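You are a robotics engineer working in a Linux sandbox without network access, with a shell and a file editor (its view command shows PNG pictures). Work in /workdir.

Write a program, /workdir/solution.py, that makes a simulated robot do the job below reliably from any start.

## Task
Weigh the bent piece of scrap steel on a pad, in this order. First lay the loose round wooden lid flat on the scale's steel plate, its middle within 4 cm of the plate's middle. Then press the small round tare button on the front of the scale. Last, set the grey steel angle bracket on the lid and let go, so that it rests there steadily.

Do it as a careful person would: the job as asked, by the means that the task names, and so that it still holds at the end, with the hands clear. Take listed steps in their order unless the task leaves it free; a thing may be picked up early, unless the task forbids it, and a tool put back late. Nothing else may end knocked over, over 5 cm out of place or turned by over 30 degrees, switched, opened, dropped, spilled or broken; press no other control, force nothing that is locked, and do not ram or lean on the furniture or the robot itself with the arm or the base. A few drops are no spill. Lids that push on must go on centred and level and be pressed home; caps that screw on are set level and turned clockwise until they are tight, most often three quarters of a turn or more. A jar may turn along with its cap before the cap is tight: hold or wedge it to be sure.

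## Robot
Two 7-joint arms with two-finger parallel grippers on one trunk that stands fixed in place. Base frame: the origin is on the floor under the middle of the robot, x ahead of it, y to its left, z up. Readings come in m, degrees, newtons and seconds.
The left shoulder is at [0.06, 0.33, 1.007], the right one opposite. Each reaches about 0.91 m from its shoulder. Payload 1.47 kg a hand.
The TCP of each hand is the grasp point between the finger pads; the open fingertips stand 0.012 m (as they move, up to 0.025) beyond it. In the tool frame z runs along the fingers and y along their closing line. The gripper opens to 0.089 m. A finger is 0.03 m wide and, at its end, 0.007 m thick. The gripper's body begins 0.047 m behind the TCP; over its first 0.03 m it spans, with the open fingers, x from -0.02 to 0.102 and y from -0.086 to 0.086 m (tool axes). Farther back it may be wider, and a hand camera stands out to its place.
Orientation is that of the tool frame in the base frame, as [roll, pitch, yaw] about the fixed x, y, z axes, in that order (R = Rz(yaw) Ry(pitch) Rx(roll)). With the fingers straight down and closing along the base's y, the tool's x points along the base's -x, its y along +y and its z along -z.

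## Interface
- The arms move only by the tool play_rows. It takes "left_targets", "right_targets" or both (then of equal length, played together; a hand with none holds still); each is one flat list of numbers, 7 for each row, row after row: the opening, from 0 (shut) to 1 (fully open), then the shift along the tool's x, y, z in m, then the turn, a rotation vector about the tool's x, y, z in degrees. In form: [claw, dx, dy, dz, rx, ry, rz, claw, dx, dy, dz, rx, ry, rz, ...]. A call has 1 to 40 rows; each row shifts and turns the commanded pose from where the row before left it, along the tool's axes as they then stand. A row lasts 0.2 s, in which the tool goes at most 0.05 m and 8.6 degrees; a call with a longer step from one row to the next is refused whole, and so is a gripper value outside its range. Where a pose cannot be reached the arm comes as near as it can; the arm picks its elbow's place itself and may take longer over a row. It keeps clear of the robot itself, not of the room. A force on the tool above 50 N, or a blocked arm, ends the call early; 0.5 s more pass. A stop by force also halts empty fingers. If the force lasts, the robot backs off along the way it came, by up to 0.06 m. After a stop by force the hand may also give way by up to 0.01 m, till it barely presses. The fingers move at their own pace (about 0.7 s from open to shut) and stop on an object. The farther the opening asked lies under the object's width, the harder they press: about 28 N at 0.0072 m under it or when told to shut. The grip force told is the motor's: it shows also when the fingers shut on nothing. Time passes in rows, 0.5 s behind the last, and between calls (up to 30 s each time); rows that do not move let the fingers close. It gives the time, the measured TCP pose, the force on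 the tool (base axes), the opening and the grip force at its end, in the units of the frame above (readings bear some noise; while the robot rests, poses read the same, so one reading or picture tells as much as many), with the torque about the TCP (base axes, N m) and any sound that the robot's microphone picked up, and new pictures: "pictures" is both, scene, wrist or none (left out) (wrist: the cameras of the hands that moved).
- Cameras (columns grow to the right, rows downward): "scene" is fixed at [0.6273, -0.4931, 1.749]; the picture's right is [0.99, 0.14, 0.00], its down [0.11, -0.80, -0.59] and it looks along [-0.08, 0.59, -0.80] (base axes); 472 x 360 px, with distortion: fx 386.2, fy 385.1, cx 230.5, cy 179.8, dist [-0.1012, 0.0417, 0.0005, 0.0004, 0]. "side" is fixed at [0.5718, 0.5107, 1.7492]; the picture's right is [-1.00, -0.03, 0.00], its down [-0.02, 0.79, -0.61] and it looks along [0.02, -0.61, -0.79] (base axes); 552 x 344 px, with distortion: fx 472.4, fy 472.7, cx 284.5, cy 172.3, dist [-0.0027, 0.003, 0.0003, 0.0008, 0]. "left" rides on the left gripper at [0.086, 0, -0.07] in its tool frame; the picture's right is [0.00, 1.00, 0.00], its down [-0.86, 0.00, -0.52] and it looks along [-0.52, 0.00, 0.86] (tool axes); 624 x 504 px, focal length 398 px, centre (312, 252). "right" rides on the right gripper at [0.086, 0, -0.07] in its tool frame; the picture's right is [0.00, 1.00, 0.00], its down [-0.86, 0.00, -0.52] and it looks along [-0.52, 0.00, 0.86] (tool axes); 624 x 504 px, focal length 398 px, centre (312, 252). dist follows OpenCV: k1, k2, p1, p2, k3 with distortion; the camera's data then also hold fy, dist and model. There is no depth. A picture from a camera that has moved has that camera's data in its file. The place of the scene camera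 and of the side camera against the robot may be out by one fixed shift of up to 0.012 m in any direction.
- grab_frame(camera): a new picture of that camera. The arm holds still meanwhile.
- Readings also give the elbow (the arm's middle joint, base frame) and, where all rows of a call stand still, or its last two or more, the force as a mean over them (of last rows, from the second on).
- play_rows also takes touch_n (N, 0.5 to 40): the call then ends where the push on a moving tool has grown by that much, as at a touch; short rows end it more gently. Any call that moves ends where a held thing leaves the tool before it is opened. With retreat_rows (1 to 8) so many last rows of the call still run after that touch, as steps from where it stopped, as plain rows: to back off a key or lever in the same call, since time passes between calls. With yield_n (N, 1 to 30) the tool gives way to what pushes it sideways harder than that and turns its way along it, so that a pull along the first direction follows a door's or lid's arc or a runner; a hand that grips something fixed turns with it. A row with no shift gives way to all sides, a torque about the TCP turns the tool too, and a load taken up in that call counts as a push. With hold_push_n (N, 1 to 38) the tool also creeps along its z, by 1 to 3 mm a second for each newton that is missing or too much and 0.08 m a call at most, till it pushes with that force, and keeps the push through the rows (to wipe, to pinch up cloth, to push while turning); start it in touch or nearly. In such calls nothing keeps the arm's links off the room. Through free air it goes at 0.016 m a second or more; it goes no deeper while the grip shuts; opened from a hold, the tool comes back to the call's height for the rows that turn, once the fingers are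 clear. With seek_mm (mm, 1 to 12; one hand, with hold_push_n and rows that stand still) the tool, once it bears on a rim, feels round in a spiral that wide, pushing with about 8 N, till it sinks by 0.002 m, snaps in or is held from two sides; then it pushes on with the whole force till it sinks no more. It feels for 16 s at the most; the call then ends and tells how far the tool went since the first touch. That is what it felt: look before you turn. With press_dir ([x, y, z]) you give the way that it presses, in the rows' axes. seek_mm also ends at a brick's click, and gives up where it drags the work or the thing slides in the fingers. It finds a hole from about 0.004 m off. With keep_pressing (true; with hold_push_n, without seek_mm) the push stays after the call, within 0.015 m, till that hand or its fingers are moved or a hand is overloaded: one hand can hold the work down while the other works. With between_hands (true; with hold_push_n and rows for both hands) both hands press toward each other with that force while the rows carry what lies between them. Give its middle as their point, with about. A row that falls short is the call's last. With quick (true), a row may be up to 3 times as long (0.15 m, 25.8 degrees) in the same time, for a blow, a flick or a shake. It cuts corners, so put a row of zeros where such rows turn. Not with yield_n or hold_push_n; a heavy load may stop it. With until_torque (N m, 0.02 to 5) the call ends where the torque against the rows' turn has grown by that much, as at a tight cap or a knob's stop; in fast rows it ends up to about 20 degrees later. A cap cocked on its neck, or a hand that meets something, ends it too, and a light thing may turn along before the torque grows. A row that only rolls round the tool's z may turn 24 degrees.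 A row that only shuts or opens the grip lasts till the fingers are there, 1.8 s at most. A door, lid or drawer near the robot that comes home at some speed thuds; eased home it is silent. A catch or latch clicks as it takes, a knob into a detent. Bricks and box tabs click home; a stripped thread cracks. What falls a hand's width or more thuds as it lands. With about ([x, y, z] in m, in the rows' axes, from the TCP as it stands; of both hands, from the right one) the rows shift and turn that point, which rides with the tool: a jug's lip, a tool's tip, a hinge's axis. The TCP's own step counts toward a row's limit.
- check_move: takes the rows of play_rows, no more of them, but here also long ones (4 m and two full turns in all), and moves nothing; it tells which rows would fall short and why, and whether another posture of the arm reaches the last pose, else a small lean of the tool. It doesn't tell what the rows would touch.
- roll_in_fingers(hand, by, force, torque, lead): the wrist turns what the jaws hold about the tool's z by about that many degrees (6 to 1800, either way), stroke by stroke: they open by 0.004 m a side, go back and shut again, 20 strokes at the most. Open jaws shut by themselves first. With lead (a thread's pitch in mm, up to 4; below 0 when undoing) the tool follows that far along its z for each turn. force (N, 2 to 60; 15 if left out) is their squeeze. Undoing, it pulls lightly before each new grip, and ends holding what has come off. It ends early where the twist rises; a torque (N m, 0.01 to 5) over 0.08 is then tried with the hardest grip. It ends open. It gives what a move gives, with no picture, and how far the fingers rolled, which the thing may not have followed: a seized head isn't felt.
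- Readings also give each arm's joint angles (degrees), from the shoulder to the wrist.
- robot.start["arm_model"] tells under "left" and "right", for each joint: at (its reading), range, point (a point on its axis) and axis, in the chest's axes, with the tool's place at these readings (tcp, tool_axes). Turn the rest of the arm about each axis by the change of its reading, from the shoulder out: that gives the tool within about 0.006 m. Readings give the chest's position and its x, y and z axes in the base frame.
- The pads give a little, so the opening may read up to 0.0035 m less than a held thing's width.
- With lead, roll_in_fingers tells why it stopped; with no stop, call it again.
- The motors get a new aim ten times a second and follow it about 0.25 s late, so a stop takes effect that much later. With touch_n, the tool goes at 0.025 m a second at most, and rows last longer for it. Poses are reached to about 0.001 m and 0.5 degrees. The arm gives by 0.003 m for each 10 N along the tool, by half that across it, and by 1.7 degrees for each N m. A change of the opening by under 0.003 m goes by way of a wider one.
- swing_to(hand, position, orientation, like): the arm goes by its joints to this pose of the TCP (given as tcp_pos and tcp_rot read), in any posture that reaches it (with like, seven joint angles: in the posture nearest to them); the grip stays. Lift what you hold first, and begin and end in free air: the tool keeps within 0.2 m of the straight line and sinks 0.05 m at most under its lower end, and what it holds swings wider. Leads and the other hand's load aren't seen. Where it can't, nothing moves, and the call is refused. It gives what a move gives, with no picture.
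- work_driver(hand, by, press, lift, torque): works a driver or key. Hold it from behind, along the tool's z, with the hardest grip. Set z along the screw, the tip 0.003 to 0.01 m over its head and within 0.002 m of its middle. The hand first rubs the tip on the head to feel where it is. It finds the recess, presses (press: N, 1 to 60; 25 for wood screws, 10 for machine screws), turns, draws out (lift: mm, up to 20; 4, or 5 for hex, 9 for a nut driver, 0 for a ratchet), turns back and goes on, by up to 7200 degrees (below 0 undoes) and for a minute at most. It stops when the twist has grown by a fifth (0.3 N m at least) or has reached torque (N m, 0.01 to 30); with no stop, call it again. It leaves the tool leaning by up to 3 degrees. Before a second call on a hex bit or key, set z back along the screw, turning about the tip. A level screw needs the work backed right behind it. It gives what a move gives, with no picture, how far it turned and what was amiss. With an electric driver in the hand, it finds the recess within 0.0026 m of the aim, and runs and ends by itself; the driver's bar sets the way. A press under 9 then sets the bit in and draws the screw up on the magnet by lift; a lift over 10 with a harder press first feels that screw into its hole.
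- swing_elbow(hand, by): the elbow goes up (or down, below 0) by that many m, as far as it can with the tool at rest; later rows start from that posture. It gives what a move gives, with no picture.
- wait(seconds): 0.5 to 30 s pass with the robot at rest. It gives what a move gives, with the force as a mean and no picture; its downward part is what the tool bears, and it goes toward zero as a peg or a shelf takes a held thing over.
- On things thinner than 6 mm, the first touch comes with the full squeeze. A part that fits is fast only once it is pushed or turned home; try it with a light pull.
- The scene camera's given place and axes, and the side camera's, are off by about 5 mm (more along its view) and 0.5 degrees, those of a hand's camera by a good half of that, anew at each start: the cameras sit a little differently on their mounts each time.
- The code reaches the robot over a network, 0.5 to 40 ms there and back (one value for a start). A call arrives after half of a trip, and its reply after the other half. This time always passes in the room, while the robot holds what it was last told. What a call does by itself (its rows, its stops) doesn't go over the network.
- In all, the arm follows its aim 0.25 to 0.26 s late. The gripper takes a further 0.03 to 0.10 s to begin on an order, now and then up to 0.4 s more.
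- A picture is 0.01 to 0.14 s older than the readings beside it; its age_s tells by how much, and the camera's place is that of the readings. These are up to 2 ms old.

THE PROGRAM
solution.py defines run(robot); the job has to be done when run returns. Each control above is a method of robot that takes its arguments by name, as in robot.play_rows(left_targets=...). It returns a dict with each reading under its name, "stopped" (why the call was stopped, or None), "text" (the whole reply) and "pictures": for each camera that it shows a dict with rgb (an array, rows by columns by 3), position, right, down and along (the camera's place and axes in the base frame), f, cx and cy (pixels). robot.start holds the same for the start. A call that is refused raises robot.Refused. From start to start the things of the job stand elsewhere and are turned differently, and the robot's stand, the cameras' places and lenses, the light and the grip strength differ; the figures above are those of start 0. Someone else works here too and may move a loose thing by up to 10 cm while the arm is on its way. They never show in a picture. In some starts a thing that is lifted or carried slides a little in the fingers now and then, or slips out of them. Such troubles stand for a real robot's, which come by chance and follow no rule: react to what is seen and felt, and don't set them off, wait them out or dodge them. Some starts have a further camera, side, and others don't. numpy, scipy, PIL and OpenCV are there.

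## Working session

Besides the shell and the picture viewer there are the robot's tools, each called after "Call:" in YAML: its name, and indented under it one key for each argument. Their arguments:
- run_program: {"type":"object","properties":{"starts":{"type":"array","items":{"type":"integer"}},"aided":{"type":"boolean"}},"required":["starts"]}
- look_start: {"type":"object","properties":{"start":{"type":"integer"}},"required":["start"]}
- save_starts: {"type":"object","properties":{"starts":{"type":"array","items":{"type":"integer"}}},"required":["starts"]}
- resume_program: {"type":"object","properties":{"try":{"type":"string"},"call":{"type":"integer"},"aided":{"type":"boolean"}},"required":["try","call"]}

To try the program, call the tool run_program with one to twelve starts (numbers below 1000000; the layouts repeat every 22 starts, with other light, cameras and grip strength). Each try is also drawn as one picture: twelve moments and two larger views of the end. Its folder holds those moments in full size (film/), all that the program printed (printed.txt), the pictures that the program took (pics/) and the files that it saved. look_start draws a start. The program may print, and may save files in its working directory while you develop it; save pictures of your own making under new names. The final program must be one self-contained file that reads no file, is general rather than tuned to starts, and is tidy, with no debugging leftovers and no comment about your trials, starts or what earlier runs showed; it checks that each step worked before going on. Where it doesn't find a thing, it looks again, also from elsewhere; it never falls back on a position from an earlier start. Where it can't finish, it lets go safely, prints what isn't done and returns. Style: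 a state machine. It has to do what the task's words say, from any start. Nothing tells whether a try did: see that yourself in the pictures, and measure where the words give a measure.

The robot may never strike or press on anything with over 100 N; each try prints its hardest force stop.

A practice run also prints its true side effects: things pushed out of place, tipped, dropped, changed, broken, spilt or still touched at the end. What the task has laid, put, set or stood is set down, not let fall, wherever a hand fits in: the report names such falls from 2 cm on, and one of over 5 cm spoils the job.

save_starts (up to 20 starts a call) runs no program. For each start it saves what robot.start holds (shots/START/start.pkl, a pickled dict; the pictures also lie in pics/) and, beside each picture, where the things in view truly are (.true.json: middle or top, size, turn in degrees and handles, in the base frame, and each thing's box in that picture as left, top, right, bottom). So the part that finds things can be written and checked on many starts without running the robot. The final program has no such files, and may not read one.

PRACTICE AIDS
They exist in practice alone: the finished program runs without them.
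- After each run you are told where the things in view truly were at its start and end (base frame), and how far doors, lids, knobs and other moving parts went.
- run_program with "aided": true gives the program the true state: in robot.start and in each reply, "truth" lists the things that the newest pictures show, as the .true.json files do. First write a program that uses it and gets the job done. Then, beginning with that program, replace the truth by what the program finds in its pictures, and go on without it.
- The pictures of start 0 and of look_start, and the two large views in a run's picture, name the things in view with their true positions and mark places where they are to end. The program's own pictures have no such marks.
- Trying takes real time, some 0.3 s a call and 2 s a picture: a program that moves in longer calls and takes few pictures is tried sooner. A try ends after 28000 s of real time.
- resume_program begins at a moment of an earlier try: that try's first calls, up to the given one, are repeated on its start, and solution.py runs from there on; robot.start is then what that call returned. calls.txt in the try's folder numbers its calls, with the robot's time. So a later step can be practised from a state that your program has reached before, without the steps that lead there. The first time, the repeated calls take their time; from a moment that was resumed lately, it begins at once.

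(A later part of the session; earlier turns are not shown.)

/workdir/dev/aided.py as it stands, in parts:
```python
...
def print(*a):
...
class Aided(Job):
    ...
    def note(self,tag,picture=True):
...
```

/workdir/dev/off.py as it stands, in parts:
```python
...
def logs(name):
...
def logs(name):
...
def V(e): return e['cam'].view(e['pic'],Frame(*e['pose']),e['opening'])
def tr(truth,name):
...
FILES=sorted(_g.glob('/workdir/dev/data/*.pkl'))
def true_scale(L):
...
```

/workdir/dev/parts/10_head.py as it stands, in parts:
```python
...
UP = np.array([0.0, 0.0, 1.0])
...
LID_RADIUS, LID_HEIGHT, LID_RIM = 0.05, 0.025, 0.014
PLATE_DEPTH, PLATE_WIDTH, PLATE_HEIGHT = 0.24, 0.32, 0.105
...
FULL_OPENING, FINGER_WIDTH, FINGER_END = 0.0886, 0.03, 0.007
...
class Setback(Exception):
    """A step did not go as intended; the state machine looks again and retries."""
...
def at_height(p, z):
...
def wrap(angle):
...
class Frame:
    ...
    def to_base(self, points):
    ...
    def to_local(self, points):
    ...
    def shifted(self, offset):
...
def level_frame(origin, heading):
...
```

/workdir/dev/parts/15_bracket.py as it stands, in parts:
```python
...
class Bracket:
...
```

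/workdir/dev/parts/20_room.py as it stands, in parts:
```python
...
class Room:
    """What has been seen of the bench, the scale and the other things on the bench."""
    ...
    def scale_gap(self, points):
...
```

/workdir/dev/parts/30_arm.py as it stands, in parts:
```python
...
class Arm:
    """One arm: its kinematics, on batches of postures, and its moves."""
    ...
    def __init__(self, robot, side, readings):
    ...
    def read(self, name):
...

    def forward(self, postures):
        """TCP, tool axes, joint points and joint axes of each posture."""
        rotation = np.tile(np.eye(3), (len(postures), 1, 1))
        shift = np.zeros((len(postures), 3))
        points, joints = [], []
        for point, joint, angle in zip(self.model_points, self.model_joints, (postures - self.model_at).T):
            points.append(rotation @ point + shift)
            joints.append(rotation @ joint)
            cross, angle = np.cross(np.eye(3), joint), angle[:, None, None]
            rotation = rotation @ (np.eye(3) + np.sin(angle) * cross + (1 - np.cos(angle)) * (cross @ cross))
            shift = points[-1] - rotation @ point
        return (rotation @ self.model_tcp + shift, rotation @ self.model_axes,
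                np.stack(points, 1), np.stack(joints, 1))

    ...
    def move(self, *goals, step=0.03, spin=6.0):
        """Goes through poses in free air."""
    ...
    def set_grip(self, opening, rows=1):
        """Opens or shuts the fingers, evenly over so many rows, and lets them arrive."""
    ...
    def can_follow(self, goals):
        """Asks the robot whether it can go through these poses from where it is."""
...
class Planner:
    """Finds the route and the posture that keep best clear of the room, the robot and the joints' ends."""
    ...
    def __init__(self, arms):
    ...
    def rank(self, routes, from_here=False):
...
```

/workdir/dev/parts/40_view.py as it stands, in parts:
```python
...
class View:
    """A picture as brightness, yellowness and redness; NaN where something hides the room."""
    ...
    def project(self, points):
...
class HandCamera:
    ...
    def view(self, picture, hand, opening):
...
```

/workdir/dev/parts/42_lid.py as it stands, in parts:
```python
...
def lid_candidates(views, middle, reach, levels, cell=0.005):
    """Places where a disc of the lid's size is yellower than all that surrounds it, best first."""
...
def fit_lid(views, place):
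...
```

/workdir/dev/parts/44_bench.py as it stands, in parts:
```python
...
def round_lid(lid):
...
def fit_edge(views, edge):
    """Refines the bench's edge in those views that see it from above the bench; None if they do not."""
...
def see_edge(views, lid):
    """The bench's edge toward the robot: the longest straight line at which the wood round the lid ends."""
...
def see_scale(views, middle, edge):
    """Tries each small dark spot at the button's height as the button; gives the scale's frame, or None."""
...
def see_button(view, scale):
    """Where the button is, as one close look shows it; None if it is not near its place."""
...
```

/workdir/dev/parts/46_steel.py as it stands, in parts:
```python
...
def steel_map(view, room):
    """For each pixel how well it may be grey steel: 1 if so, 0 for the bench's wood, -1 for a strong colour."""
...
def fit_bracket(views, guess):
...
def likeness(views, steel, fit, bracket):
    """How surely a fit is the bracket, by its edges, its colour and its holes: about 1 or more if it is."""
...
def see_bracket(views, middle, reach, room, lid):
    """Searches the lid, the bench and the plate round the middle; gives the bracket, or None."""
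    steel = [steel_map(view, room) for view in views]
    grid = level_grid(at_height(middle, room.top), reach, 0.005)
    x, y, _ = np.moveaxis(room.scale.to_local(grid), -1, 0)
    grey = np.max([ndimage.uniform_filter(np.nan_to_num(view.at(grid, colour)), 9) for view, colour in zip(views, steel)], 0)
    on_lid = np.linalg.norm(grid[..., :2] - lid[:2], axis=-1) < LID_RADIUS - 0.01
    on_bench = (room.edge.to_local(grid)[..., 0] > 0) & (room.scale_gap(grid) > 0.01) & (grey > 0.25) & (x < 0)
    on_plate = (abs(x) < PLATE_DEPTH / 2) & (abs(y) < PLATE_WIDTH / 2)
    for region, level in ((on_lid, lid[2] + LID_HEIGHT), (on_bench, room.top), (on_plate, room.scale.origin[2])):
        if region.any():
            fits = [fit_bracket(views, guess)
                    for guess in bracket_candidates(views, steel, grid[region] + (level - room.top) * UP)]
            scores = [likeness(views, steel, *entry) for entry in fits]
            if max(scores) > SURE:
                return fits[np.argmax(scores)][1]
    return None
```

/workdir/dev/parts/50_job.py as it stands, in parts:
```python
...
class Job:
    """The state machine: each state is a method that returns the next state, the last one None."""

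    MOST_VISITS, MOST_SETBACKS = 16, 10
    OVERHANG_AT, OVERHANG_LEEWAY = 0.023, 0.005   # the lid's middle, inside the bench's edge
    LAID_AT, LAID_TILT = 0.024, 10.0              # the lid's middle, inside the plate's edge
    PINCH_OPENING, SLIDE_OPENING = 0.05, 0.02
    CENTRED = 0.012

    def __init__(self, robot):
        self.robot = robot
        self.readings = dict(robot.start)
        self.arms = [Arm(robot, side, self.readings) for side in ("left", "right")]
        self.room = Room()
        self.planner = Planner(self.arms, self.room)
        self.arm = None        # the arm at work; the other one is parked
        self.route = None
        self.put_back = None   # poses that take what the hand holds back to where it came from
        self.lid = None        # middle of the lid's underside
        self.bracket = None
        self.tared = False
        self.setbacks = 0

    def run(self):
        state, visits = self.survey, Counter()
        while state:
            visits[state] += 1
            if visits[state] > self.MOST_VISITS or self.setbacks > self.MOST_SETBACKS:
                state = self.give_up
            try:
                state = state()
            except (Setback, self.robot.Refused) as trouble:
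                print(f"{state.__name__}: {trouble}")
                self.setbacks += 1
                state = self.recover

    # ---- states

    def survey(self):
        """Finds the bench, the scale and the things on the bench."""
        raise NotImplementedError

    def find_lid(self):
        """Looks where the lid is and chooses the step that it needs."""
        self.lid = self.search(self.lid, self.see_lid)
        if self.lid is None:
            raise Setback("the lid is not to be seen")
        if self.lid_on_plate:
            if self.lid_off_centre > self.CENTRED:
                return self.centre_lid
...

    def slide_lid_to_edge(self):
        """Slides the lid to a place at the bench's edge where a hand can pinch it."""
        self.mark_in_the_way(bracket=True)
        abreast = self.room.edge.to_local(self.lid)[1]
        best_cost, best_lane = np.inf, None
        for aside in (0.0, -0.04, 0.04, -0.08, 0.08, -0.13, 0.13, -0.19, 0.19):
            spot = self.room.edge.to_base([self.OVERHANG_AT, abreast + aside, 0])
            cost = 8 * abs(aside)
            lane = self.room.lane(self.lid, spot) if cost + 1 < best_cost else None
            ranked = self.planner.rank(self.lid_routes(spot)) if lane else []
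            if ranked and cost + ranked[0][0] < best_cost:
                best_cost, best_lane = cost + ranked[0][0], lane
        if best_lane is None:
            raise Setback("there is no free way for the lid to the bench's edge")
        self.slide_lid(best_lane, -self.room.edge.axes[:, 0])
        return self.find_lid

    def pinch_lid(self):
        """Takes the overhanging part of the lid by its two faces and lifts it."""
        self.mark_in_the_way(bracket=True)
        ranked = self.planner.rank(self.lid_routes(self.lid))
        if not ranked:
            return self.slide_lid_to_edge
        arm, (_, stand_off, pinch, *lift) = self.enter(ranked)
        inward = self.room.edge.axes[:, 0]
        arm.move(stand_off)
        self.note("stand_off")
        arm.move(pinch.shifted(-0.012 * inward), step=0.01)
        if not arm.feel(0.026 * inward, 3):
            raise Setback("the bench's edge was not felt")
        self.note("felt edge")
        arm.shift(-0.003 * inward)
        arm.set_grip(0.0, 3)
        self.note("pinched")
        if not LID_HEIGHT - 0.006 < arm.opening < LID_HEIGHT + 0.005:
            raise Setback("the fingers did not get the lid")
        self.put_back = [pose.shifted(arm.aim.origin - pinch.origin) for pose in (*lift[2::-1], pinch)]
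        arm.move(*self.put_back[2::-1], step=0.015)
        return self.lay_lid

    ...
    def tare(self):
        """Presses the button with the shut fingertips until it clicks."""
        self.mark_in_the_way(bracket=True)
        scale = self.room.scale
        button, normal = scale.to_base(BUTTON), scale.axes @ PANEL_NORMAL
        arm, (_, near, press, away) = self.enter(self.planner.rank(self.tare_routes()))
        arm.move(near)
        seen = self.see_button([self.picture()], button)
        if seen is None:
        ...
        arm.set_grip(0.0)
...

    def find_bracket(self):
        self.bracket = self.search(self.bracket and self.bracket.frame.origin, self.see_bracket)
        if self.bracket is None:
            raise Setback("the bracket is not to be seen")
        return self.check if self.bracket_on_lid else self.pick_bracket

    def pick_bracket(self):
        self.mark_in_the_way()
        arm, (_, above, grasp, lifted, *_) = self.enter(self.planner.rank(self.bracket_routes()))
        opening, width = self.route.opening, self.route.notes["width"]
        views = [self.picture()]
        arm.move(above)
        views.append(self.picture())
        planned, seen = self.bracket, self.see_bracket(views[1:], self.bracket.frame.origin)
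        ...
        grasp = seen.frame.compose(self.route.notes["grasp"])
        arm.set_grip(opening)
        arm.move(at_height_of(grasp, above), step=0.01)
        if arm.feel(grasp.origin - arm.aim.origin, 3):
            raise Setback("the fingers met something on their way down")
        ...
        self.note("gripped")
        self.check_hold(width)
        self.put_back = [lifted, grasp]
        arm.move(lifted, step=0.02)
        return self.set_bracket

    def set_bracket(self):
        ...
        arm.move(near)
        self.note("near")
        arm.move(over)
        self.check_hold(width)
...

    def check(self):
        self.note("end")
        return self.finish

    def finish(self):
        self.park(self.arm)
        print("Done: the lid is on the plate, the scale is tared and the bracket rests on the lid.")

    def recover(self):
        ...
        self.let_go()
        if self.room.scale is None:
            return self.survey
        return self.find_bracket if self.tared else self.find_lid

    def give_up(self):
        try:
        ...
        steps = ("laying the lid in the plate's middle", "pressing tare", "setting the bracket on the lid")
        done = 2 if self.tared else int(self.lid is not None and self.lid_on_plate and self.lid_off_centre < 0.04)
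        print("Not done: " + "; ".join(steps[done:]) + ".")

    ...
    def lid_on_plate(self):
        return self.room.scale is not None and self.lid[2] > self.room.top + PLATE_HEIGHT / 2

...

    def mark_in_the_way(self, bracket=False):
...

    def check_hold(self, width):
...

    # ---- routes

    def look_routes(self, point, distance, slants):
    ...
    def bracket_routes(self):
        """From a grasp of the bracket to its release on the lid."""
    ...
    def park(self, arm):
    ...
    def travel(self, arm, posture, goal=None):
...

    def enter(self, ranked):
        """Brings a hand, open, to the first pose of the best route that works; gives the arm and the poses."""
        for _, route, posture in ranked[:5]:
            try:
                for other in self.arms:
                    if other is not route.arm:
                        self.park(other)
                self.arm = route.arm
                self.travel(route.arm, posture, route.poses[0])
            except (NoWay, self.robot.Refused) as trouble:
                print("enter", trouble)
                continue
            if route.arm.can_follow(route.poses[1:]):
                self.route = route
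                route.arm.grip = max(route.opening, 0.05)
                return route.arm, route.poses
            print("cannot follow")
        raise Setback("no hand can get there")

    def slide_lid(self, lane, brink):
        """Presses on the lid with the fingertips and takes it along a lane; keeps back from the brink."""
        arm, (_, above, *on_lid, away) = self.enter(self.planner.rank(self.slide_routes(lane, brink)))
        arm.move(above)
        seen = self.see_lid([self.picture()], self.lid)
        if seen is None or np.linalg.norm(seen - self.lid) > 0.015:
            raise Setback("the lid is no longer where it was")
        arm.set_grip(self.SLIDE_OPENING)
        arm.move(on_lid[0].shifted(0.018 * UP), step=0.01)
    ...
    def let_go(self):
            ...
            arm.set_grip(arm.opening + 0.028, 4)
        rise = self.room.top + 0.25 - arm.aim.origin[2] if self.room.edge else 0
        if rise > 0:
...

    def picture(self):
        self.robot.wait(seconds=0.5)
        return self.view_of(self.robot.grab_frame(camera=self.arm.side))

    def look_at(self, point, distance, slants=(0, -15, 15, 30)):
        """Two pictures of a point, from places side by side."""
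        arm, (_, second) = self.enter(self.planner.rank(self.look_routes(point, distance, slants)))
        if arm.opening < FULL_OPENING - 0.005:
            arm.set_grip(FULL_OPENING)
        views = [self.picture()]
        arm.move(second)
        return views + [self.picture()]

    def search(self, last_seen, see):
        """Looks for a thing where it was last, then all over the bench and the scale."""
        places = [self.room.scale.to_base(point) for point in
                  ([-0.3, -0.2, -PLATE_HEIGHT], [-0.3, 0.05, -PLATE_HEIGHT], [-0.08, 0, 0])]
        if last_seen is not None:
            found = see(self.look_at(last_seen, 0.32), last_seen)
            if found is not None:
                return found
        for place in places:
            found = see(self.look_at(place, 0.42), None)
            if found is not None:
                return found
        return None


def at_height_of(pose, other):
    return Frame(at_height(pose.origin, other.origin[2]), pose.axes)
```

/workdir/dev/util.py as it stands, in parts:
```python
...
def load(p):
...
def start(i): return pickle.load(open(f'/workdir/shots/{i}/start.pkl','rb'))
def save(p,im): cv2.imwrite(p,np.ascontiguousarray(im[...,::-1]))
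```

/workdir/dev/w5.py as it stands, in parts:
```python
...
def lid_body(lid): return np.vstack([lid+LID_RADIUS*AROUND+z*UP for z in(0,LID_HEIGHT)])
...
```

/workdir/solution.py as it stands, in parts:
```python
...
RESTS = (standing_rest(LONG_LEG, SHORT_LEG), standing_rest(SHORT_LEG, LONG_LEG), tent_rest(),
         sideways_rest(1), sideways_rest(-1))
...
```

View /workdir/dev/m.png

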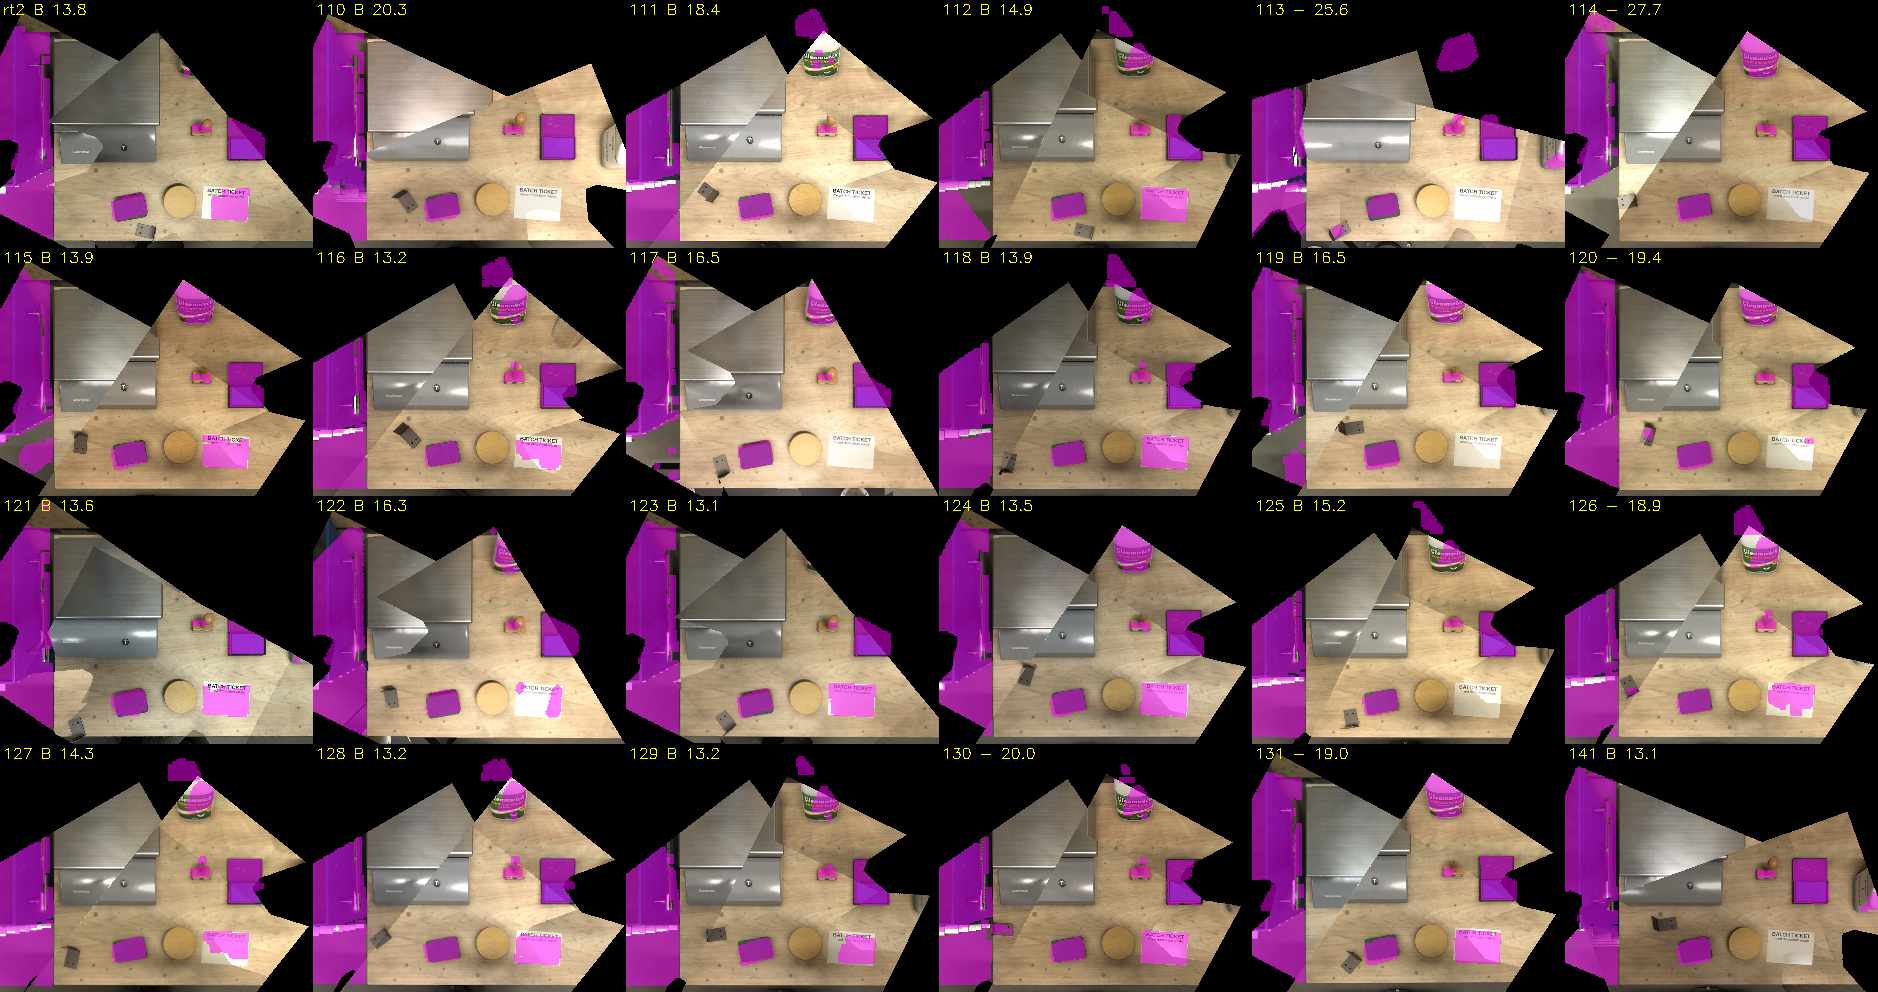

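```bash
cd /workdir/dev; cp -r parts parts_aided_backup 2>/dev/null; python3 - <<'EOF'
s=open('parts/46_steel.py').read()
old=s[s.index('    grey = np.max('):s.index('    on_plate =')]
s=s.replace(old,'''    maps = np.array([view.at(grid, colour) for view, colour in zip(views, steel)])
    grey = ndimage.uniform_filter(np.nan_to_num(maps), (1, 9, 9)).max(0) > 0.25
    amid_wood = ndimage.uniform_filter((abs(maps) < 0.7).any(0) * 1.0, 21) > 0.3
    on_lid = np.linalg.norm(grid[..., :2] - lid[:2], axis=-1) < LID_RADIUS - 0.01
    on_bench = grey & amid_wood & (room.edge.to_local(grid)[..., 0] > 0) & (room.scale_gap(grid) > 0.01) & (x < 0)
''')
open('parts/46_steel.py','w').write(s)

s=open('parts/50_job.py').read()
def rep(a,b,new):
    global s
    i=s.index(a); j=s.index(b,i) if b else len(s); s=s[:i]+new+s[j:]
rep('    def __init__(self, robot):','    def slide_lid_to_edge','''    def __init__(self, robot):
        self.robot = robot
        self.readings = dict(robot.start)
        self.arms = [Arm(robot, side, self.readings) for side in ("left", "right")]
        self.planner = Planner(self.arms)
        self.room = None
        self.arm = None        # the arm at work; the other one is parked
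        self.route = None
        self.entry = None      # arm and posture in which the latest route was begun
        self.unlucky = []      # entries after which something went wrong
        self.put_back = None   # poses that take what the hand holds back to where it came from
        self.lid = None        # middle of the lid's underside
        self.bracket = None
        self.tared = False

    def run(self):
        state, visits = self.survey, Counter()
        while state:
            visits[state] += 1
            if visits[state] > self.MOST_VISITS:
                state = self.give_up
            try:
                state = state()
            except (Setback, self.robot.Refused) as trouble:
                print(f"{state.__name__}: {trouble}")
                self.unlucky.append(self.entry)
                state = self.recover

    # ---- states

    def survey(self):
        """Finds the lid, and from it the height of the bench and its edge."""
        fixed = [name for name in ("scene", "side") if name in self.robot.start["pictures"]]
        views = [arm.picture() for arm in self.arms]
        views += [View(self.robot.grab_frame(camera=name)["pictures"][name]) for name in fixed]
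        middle = np.mean([arm.shoulder for arm in self.arms], 0) + [0.5, 0, -0.1]
        levels = middle[2] + np.arange(-0.2, 0.201, 0.025)
        places = lid_candidates(views, middle, 0.55, levels, 0.006)[:1]
        for place in places + [middle + [0, side, 0] for side in (-0.2, 0.2)]:
            views = self.look_at(at_height(place, max(place[2], middle[2])), 0.46, (0, -15, -30))
            self.lid = see_lid(views, place, 0.3, levels)
            edge = None if self.lid is None else see_edge(views, self.lid)
            if edge:
                self.room = self.planner.room = Room(edge, round_lid(self.lid))
                self.first_views = views
                return self.find_scale
        raise Setback("the lid on the bench is not to be seen")

    def find_scale(self):
        """Finds the scale, then the things on the bench."""
        room = self.room
        middle = room.edge.to_base([0.28, 0, 0])
        rough = see_scale(self.first_views, middle, room.edge)
        places = [rough.to_base([-0.2, 0, -0.05])] if rough else []
        for place in places + [room.edge.to_base([0.25, side, 0.055]) for side in (0.22, -0.22, 0)]:
            views = self.look_at(place, 0.42)
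            room.scale = see_scale(views, place, room.edge)
            if room.scale:
                self.map_clutter(self.first_views + views)
                self.bracket = self.search(None, self.see_bracket)
                return self.find_lid
        raise Setback("the scale is not to be seen")

    def find_lid(self):
        """Looks where the lid is and chooses the step that it needs."""
        inward = 0 if self.lid_on_plate else max(0.1 - self.room.edge.to_local(self.lid)[0], 0)
        lid = self.search(self.lid + inward * self.room.edge.axes[:, 0], self.see_lid)
        if lid is None:
            raise Setback("the lid is not to be seen")
        if self.lid_on_plate:
            if self.lid_off_centre > (self.NEAR_ENOUGH if self.tared else self.CENTRED):
                return self.centre_lid
            return self.find_bracket if self.tared else self.tare
        self.tared = False
        if abs(self.room.edge.to_local(self.lid)[0] - self.OVERHANG_AT) < self.OVERHANG_LEEWAY:
            return self.pinch_lid
        return self.slide_lid_to_edge

''')
s=s.replace("MOST_VISITS, MOST_SETBACKS = 16, 10","MOST_VISITS = 16").replace("    CENTRED = 0.012\n","    CENTRED, NEAR_ENOUGH = 0.012, 0.03            # the lid's middle, from the plate's\n")
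s=s.replace('''        arm, (_, stand_off, pinch, *lift) = self.enter(ranked)
        inward = self.room.edge.axes[:, 0]
        arm.move(stand_off)
''','''        arm, (_, stand_off, pinch, *lift) = self.enter(ranked)
        inward = self.room.edge.axes[:, 0]
        arm.move(stand_off.shifted(0.08 * UP))
        self.check_lid()
        arm.move(stand_off)
''')
s=s.replace("seen = self.see_button([self.picture()], button)","seen = see_button(arm.picture(), scale)")
rep('    def find_bracket','        arm.set_grip(opening)','''    def find_bracket(self):
        if self.search(self.bracket and self.bracket.frame.origin, self.see_bracket, (20, -20, 30, 0)) is None:
            raise Setback("the bracket is not to be seen")
        return self.check if self.bracket_on_lid else self.pick_bracket

    def pick_bracket(self):
        self.mark_in_the_way()
        arm, (_, above, grasp, lifted, *_) = self.enter(self.planner.rank(self.bracket_routes()))
        opening, width = self.route.opening, self.route.notes["width"]
        self.check_bracket()
        arm.move(above)
        self.check_bracket()
''')
s=s.replace("        arm.move(at_height_of(grasp, above), step=0.01)\n","")
s=s.replace('''        self.note("near")
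''','''        self.check_hold(width)
        self.check_lid(0.4)
''')
rep('    def check(self):','    def finish','''    def check(self):
        """Makes sure that the bracket stays on the lid, and the lid in the plate's middle."""
        self.robot.wait(seconds=2)
        self.check_bracket()
        self.check_lid(0.5)
        return self.finish

''')
rep('''        if self.room.scale is None:
            return self.survey''','    def give_up','''        if self.room is None:
            return self.survey
        return self.find_lid if self.room.scale else self.find_scale

''')
s=s.replace("return self.room.scale is not None and self.lid[2] > self.room.top + PLATE_HEIGHT / 2","return bool(self.room and self.room.scale) and self.lid[2] > self.room.top + PLATE_HEIGHT / 2")
s=s.replace("int(self.lid is not None and self.lid_on_plate and","int(self.lid_on_plate and")
s=s.replace('''    # ---- routes
''','''    def check_lid(self, least_support=0.7):
        """Makes sure that the lid is where it was, as far as the hand's camera shows it from here."""
        fit = fit_lid([self.arm.picture()], self.lid)
        self.note(f"lid check {fit.seen} {fit.support:.2f} {((fit.values - self.lid) * 1000).round()}", False)
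        if fit.seen >= 12 and (fit.support < least_support or np.linalg.norm(fit.values - self.lid) > 0.015):
            raise Setback("the lid is no longer where it was")

    def check_bracket(self):
        fit, seen = fit_bracket([self.arm.picture()], self.bracket)
        self.note(f"bracket check {fit.seen} {fit.support:.2f} {((seen.frame.origin - self.bracket.frame.origin) * 1000).round()} {seen.frame.heading - self.bracket.frame.heading:.1f}", False)
        if fit.seen >= 25 and (fit.support < 0.6 or np.linalg.norm(seen.frame.origin - self.bracket.frame.origin) > 0.007
                               or abs(wrap(seen.frame.heading - self.bracket.frame.heading)) > 8):
            raise Setback("the bracket is no longer where it was")

    # ---- routes
''')
rep('    def enter(self, ranked):','    def slide_lid(self','''    def enter(self, ranked):
        """Brings a hand, open, to the first pose of the best route that works; gives the arm and the poses."""
        def price(candidate):
            cost, route, posture = candidate
            return cost + 2 * sum(arm is route.arm and np.abs(posture - tried).max() < 0.3
                                  for arm, tried in filter(None, self.unlucky))
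        ranked = list(ranked)
        for _ in range(min(len(ranked), 8)):
            _, route, posture = ranked.pop(np.argmin([price(candidate) for candidate in ranked]))
            self.entry = route.arm, posture
            try:
                for other in self.arms:
                    if other is not route.arm:
                        self.park(other)
                self.arm = route.arm
                self.travel(route.arm, posture, route.poses[0])
                if route.arm.can_follow(route.poses[1:]):
                    self.route = route
                    route.arm.grip = max(route.opening, 0.05)
                    return route.arm, route.poses
                self.note("cannot follow", False)
            except (NoWay, self.robot.Refused) as trouble:
                self.note(f"enter {trouble}", False)
            self.unlucky.append(self.entry)
        raise Setback("no hand can get there")

''')
rep('''        arm.move(above)
        seen = self.see_lid''','        arm.set_grip(self.SLIDE_OPENING)','''        self.check_lid()
        arm.move(above)
        self.check_lid()
''')
s=s.replace("if self.room.edge else 0","if self.room else 0")
rep('    def picture(self):',None,'''    def look_at(self, point, distance, slants=(0, -15, 15, 30)):
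        """Two pictures of a point, from places side by side."""
        arm, (_, second) = self.enter(self.planner.rank(self.look_routes(point, distance, slants)))
        if arm.opening < FULL_OPENING - 0.005:
            arm.set_grip(FULL_OPENING)
        views = [arm.picture()]
        arm.move(second)
        return views + [arm.picture()]

    def search(self, last_seen, see, slants=(0, -15, 15, 30)):
        """Looks for a thing where it was last, then all over the bench and the scale."""
        looks = [] if last_seen is None else [(last_seen, 0.32)]
        looks += [(self.room.scale.to_base(point), 0.42) for point in
                  ([-0.32, 0.03, -PLATE_HEIGHT], [-0.3, -0.25, -PLATE_HEIGHT], [-0.08, 0, 0])]
        for place, distance in looks:
            found = see(self.look_at(place, distance, slants), place, 0.6 * distance)
            if found is not None:
                return found
        return None

    def see_lid(self, views, middle, reach):
        room = self.room
        levels = (room.top, room.scale.origin[2])
        lid = see_lid(views, middle, reach, levels)
        if lid is not None:
            self.lid = at_height(lid, min(levels, key=lambda level: abs(level - lid[2])))
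            if not self.lid_on_plate:
                abreast = room.edge.to_base([0, room.edge.to_local(lid)[1], 0])
                room.edge = fit_edge(views, Frame(abreast, room.edge.axes)) or room.edge
                self.map_clutter(views)
        return lid

    def see_bracket(self, views, middle, reach):
        bracket = see_bracket(views, middle, reach, self.room, self.lid)
        if bracket:
            self.bracket = bracket
            if bracket.frame.origin[2] < self.room.top + PLATE_HEIGHT / 2:
                self.map_clutter(views)
        return bracket

    def map_clutter(self, views):
        bodies = [np.vstack([self.lid + LID_RADIUS * AROUND + z * UP for z in (0, LID_HEIGHT)])]
        if self.bracket:
            bodies.append(self.bracket.frame.to_base(self.bracket.rest.corners))
        self.room.map_clutter(views, bodies)
''')
open('parts/50_job.py','w').write(s)

s=open('parts/30_arm.py').read()
s=s.replace('''    def forward(self''','''    def picture(self):
        """What the hand's camera shows once the arm has come to rest."""
        self.robot.wait(seconds=0.5)
        self.readings.update(self.robot.grab_frame(camera=self.side))
        return self.camera.view(self.readings["pictures"][self.side], self.pose, self.opening)

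    def forward(self''')
open('parts/30_arm.py','w').write(s)
EOF
head -12 /workdir/runs/016_start121/spy.txt | cut -c1-260; grep -n grab /workdir/runs/016_start121/spy.txt | head -3 | cut -c1-400; python3 - <<'EOF'
import pickle
s=pickle.load(open('/workdir/shots/0/start.pkl','rb')); print(s.keys()); print({k:list(v.keys()) for k,v in s['pictures'].items()})
EOF
python3 w5.py
```

```text
swing_to {'hand': 'left', 'position': [0.404, 0.355, 1.284], 'orientation': [-179.967, 0.115, -67.505], 'like': [-6.147, -10.069, 1.706, 72.71, 0.203, 117.359, -71.899]} -> 2.6 [0.4041, 0.3553, 1.2842] 0.0889 [-0.7, -10.1, -2.9, 72.8, -0.4, 117.3, -71.2] []
swing_to {'hand': 'left', 'position': [0.26, 0.53, 1.327], 'orientation': [180.0, 0.0, 45.0], 'like': [-44.993, -13.639, 0.012, 66.22, 0.005, 127.418, 0.001]} -> 4.7 [0.2593, 0.5302, 1.3272] 0.0889 [-43.3, -13.8, -1.3, 66.4, -0.3, 127.3, 0.3] []
swing_to {'hand': 'right', 'position': [0.476, -0.143, 1.256], 'orientation': [180.0, -31.2, -28.692], 'like': [79.349, -12.764, -32.366, 87.921, -37.011, 93.278, 70.479]} -> 9.5 [0.4754, -0.1432, 1.2553] 0.0887 [75.2, -12.3, -29.2, 88.0, -35.8, 92.7, 69.6] []
check_move {'right_targets': 1} -> None None None None ['every row is in reach']
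wait {'seconds': 0.5} -> 10.6 [0.4756, -0.1438, 1.2557] 0.0887 [75.1, -12.3, -29.2, 88.1, -35.8, 92.7, 69.6] []
grab_frame {'camera': 'right'} -> None None None None ['taken']
play_rows {'right_targets': 9} -> 13.0 [0.3791, -0.3197, 1.2552] 0.0887 [67.8, -47.2, -19.1, 110.7, -46.4, 103.9, 66.2] []
wait {'seconds': 0.5} -> 14.0 [0.3791, -0.3201, 1.2552] 0.0887 [67.8, -47.2, -19.1, 110.6, -46.4, 104.0, 66.2] []
grab_frame {'camera': 'right'} -> None None None None ['taken']
swing_to {'hand': 'right', 'position': [0.26, -0.53, 1.327], 'orientation': [180.0, 0.0, -45.0], 'like': [-45.01, -13.668, -0.024, 66.254, -0.004, 127.407, -0.007]} -> 17.6 [0.2599, -0.5305, 1.3272] 0.0887 [-44.4, -13.8, -0.4, 66.5, -0.2, 127.2, -0.1] []
swing_to {'hand': 'left', 'position': [0.513, 0.393, 1.297], 'orientation': [-178.085, -14.805, 3.991], 'like': [-21.699, -2.116, 13.701, 67.265, -0.4, 99.891, -3.842]} -> 18.9 [0.5128, 0.3929, 1.2965] 0.0889 [-25.1, -1.9, 17.0, 67.0, -0.3, 100.2, -3.8] []
swing_to {'hand': 'left', 'position': [0.602, 0.067, 1.271], 'orientation': [180.0, -31.2, -34.685], 'like': [-0.198, 9.568, 28.601, 68.13, -0.5, 72.482, -7.885]} -> 20.3 [0.6021, 0.0667, 1.2708] 0.0889 [-3.6, 9.8, 32.8, 68.3, -1.8, 72.3, -7.4] []
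6:grab_frame {'camera': 'right'} -> None None None None ['taken']
9:grab_frame {'camera': 'right'} -> None None None None ['taken']
15:grab_frame {'camera': 'left'} -> None None None None ['taken']
dict_keys(['stopped', 'text', 't', 'left_tcp_pos', 'left_tcp_rot', 'left_wrist_force', 'left_wrist_torque', 'left_opening', 'left_grasp_force', 'left_joint angles', 'left_elbow', 'right_tcp_pos', 'right_tcp_rot', 'right_wrist_force', 'right_wrist_torque', 'right_opening', 'right_grasp_force', 'right_joint angles', 'right_elbow', 'chest position', 'chest axes', 'pictures', 'arm_model'])
{'scene': ['position', 'right', 'down', 'along', 'f', 'cx', 'cy', 'fy', 'dist', 'model', 'age_s', 'rgb'], 'right': ['position', 'right', 'down', 'along', 'f', 'cx', 'cy', 'age_s', 'rgb'], 'left': ['position', 'right', 'down', 'along', 'f', 'cx', 'cy', 'age_s', 'rgb'], 'side': ['position', 'right', 'down', 'along', 'f', 'cx', 'cy', 'fy', 'dist', 'model', 'age_s', 'rgb']}
```

View /workdir/dev/m.png

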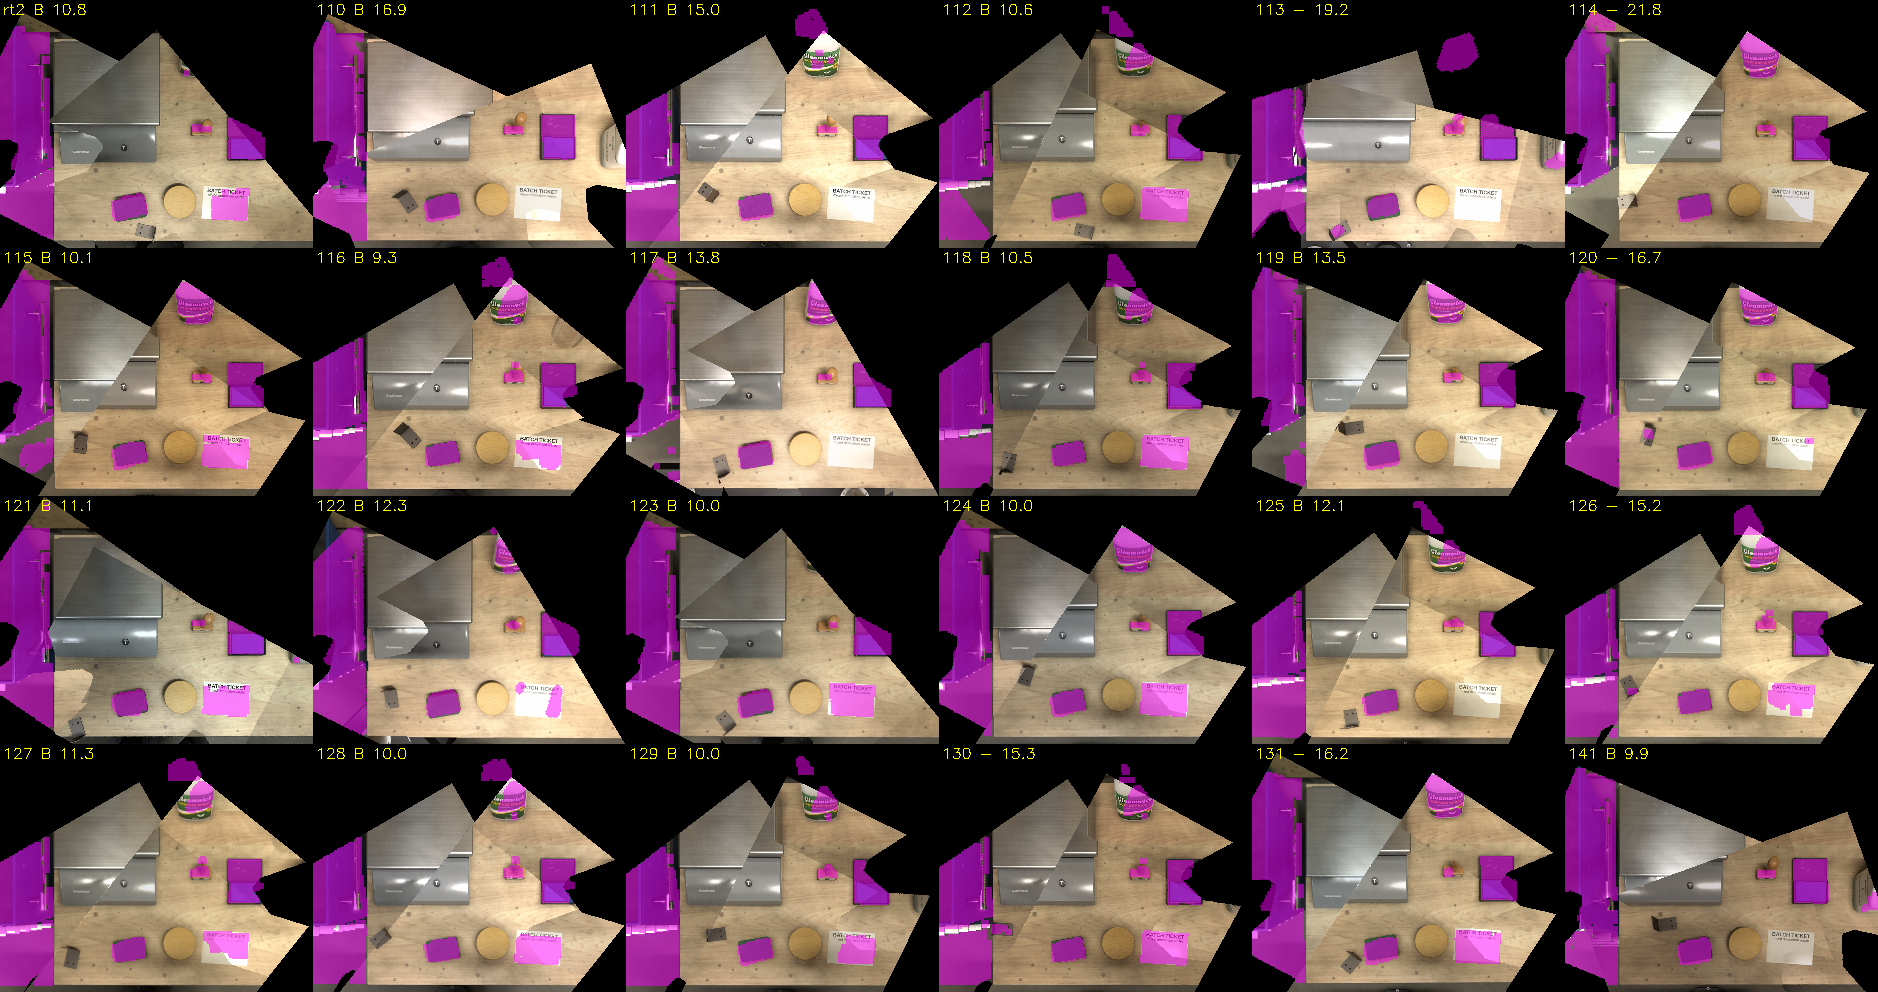

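```bash
cd /workdir/dev; python3 - <<'EOF'
s=open('parts/30_arm.py').read()
s=s.replace('''        self.robot.wait(seconds=0.5)
        self.readings.update(self.robot.grab_frame(camera=self.side))
        return self.camera.view(self.readings["pictures"][self.side], self.pose, self.opening)''','''        self.readings.update(self.robot.wait(seconds=0.5))
        picture = self.robot.grab_frame(camera=self.side)["pictures"][self.side]
        return self.camera.view(picture, self.pose, self.opening)''')
open('parts/30_arm.py','w').write(s)
EOF
cat > w6.py <<'EOF'
from w5 import *
import off
ims=[]
for n in('113','114','120','126','130','131'):
    f=[x for x in FILES if x.endswith(n+'.pkl')][0]
    L=logs(f); vs=[V(e) for e in L[:4]]
    T=np.array(tr(L[0]['truth'],'lid')['centre']); T[2]=0.9
    lid=see_lid(vs[:2],T+0.01,0.2,(0.905,)); R=Room(see_edge(vs[:2],lid),round_lid(lid))
    R.scale=see_scale(vs[2:4],true_scale(L).to_base([-0.2,0,0]),R.edge); R.map_clutter(vs[:2],[lid_body(lid)])
    T=next(tr(e['truth'],'steel angle bracket') for e in L if tr(e['truth'],'steel angle bracket')); g=Bracket(level_frame(at_height(T['centre'],R.top),T['yaw']),RESTS[0])
    st=[steel_map(v,R) for v in vs]
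    x,b=fit_bracket(vs,g); print(n,x.seen,round(x.support,2),round(likeness(vs,st,x,b),2),[(fit_bracket([v],g)[0].seen,round(fit_bracket([v],g)[0].support,2)) for v in vs])
    row=[]
    for v,e,s in zip(vs,L,st):
        u=v.project(g.frame.origin); row.append(cv2.resize(cv2.getRectSubPix(e['pic']['rgb'],(120,120),tuple(u.tolist())),(180,180)))
        row.append(cv2.resize(cv2.getRectSubPix(np.dstack([np.nan_to_num(s*100+128).astype(np.uint8)]*3),(120,120),tuple(u.tolist())),(180,180)))
    ims.append(np.hstack(row))
save('m.png',np.vstack(ims))
EOF
python3 w6.py
```

```text
113 114 0.82 1.12 [(25, 0.92), (5, 0.0), (82, 0.8), (0, 0.0)]
114 149 0.85 1.14 [(21, 1.0), (13, 1.0), (80, 0.88), (34, 1.0)]
120 210 0.74 0.99 [(27, 0.96), (27, 0.89), (78, 0.9), (81, 0.65)]
126 164 0.86 1.16 [(0, 0.0), (0, 0.0), (82, 0.85), (82, 0.82)]
130 164 0.94 1.24 [(0, 0.0), (0, 0.0), (82, 1.0), (82, 0.89)]
131 277 0.54 0.73 [(80, 0.97), (73, 0.97), (47, 0.98), (74, 0.85)]
```

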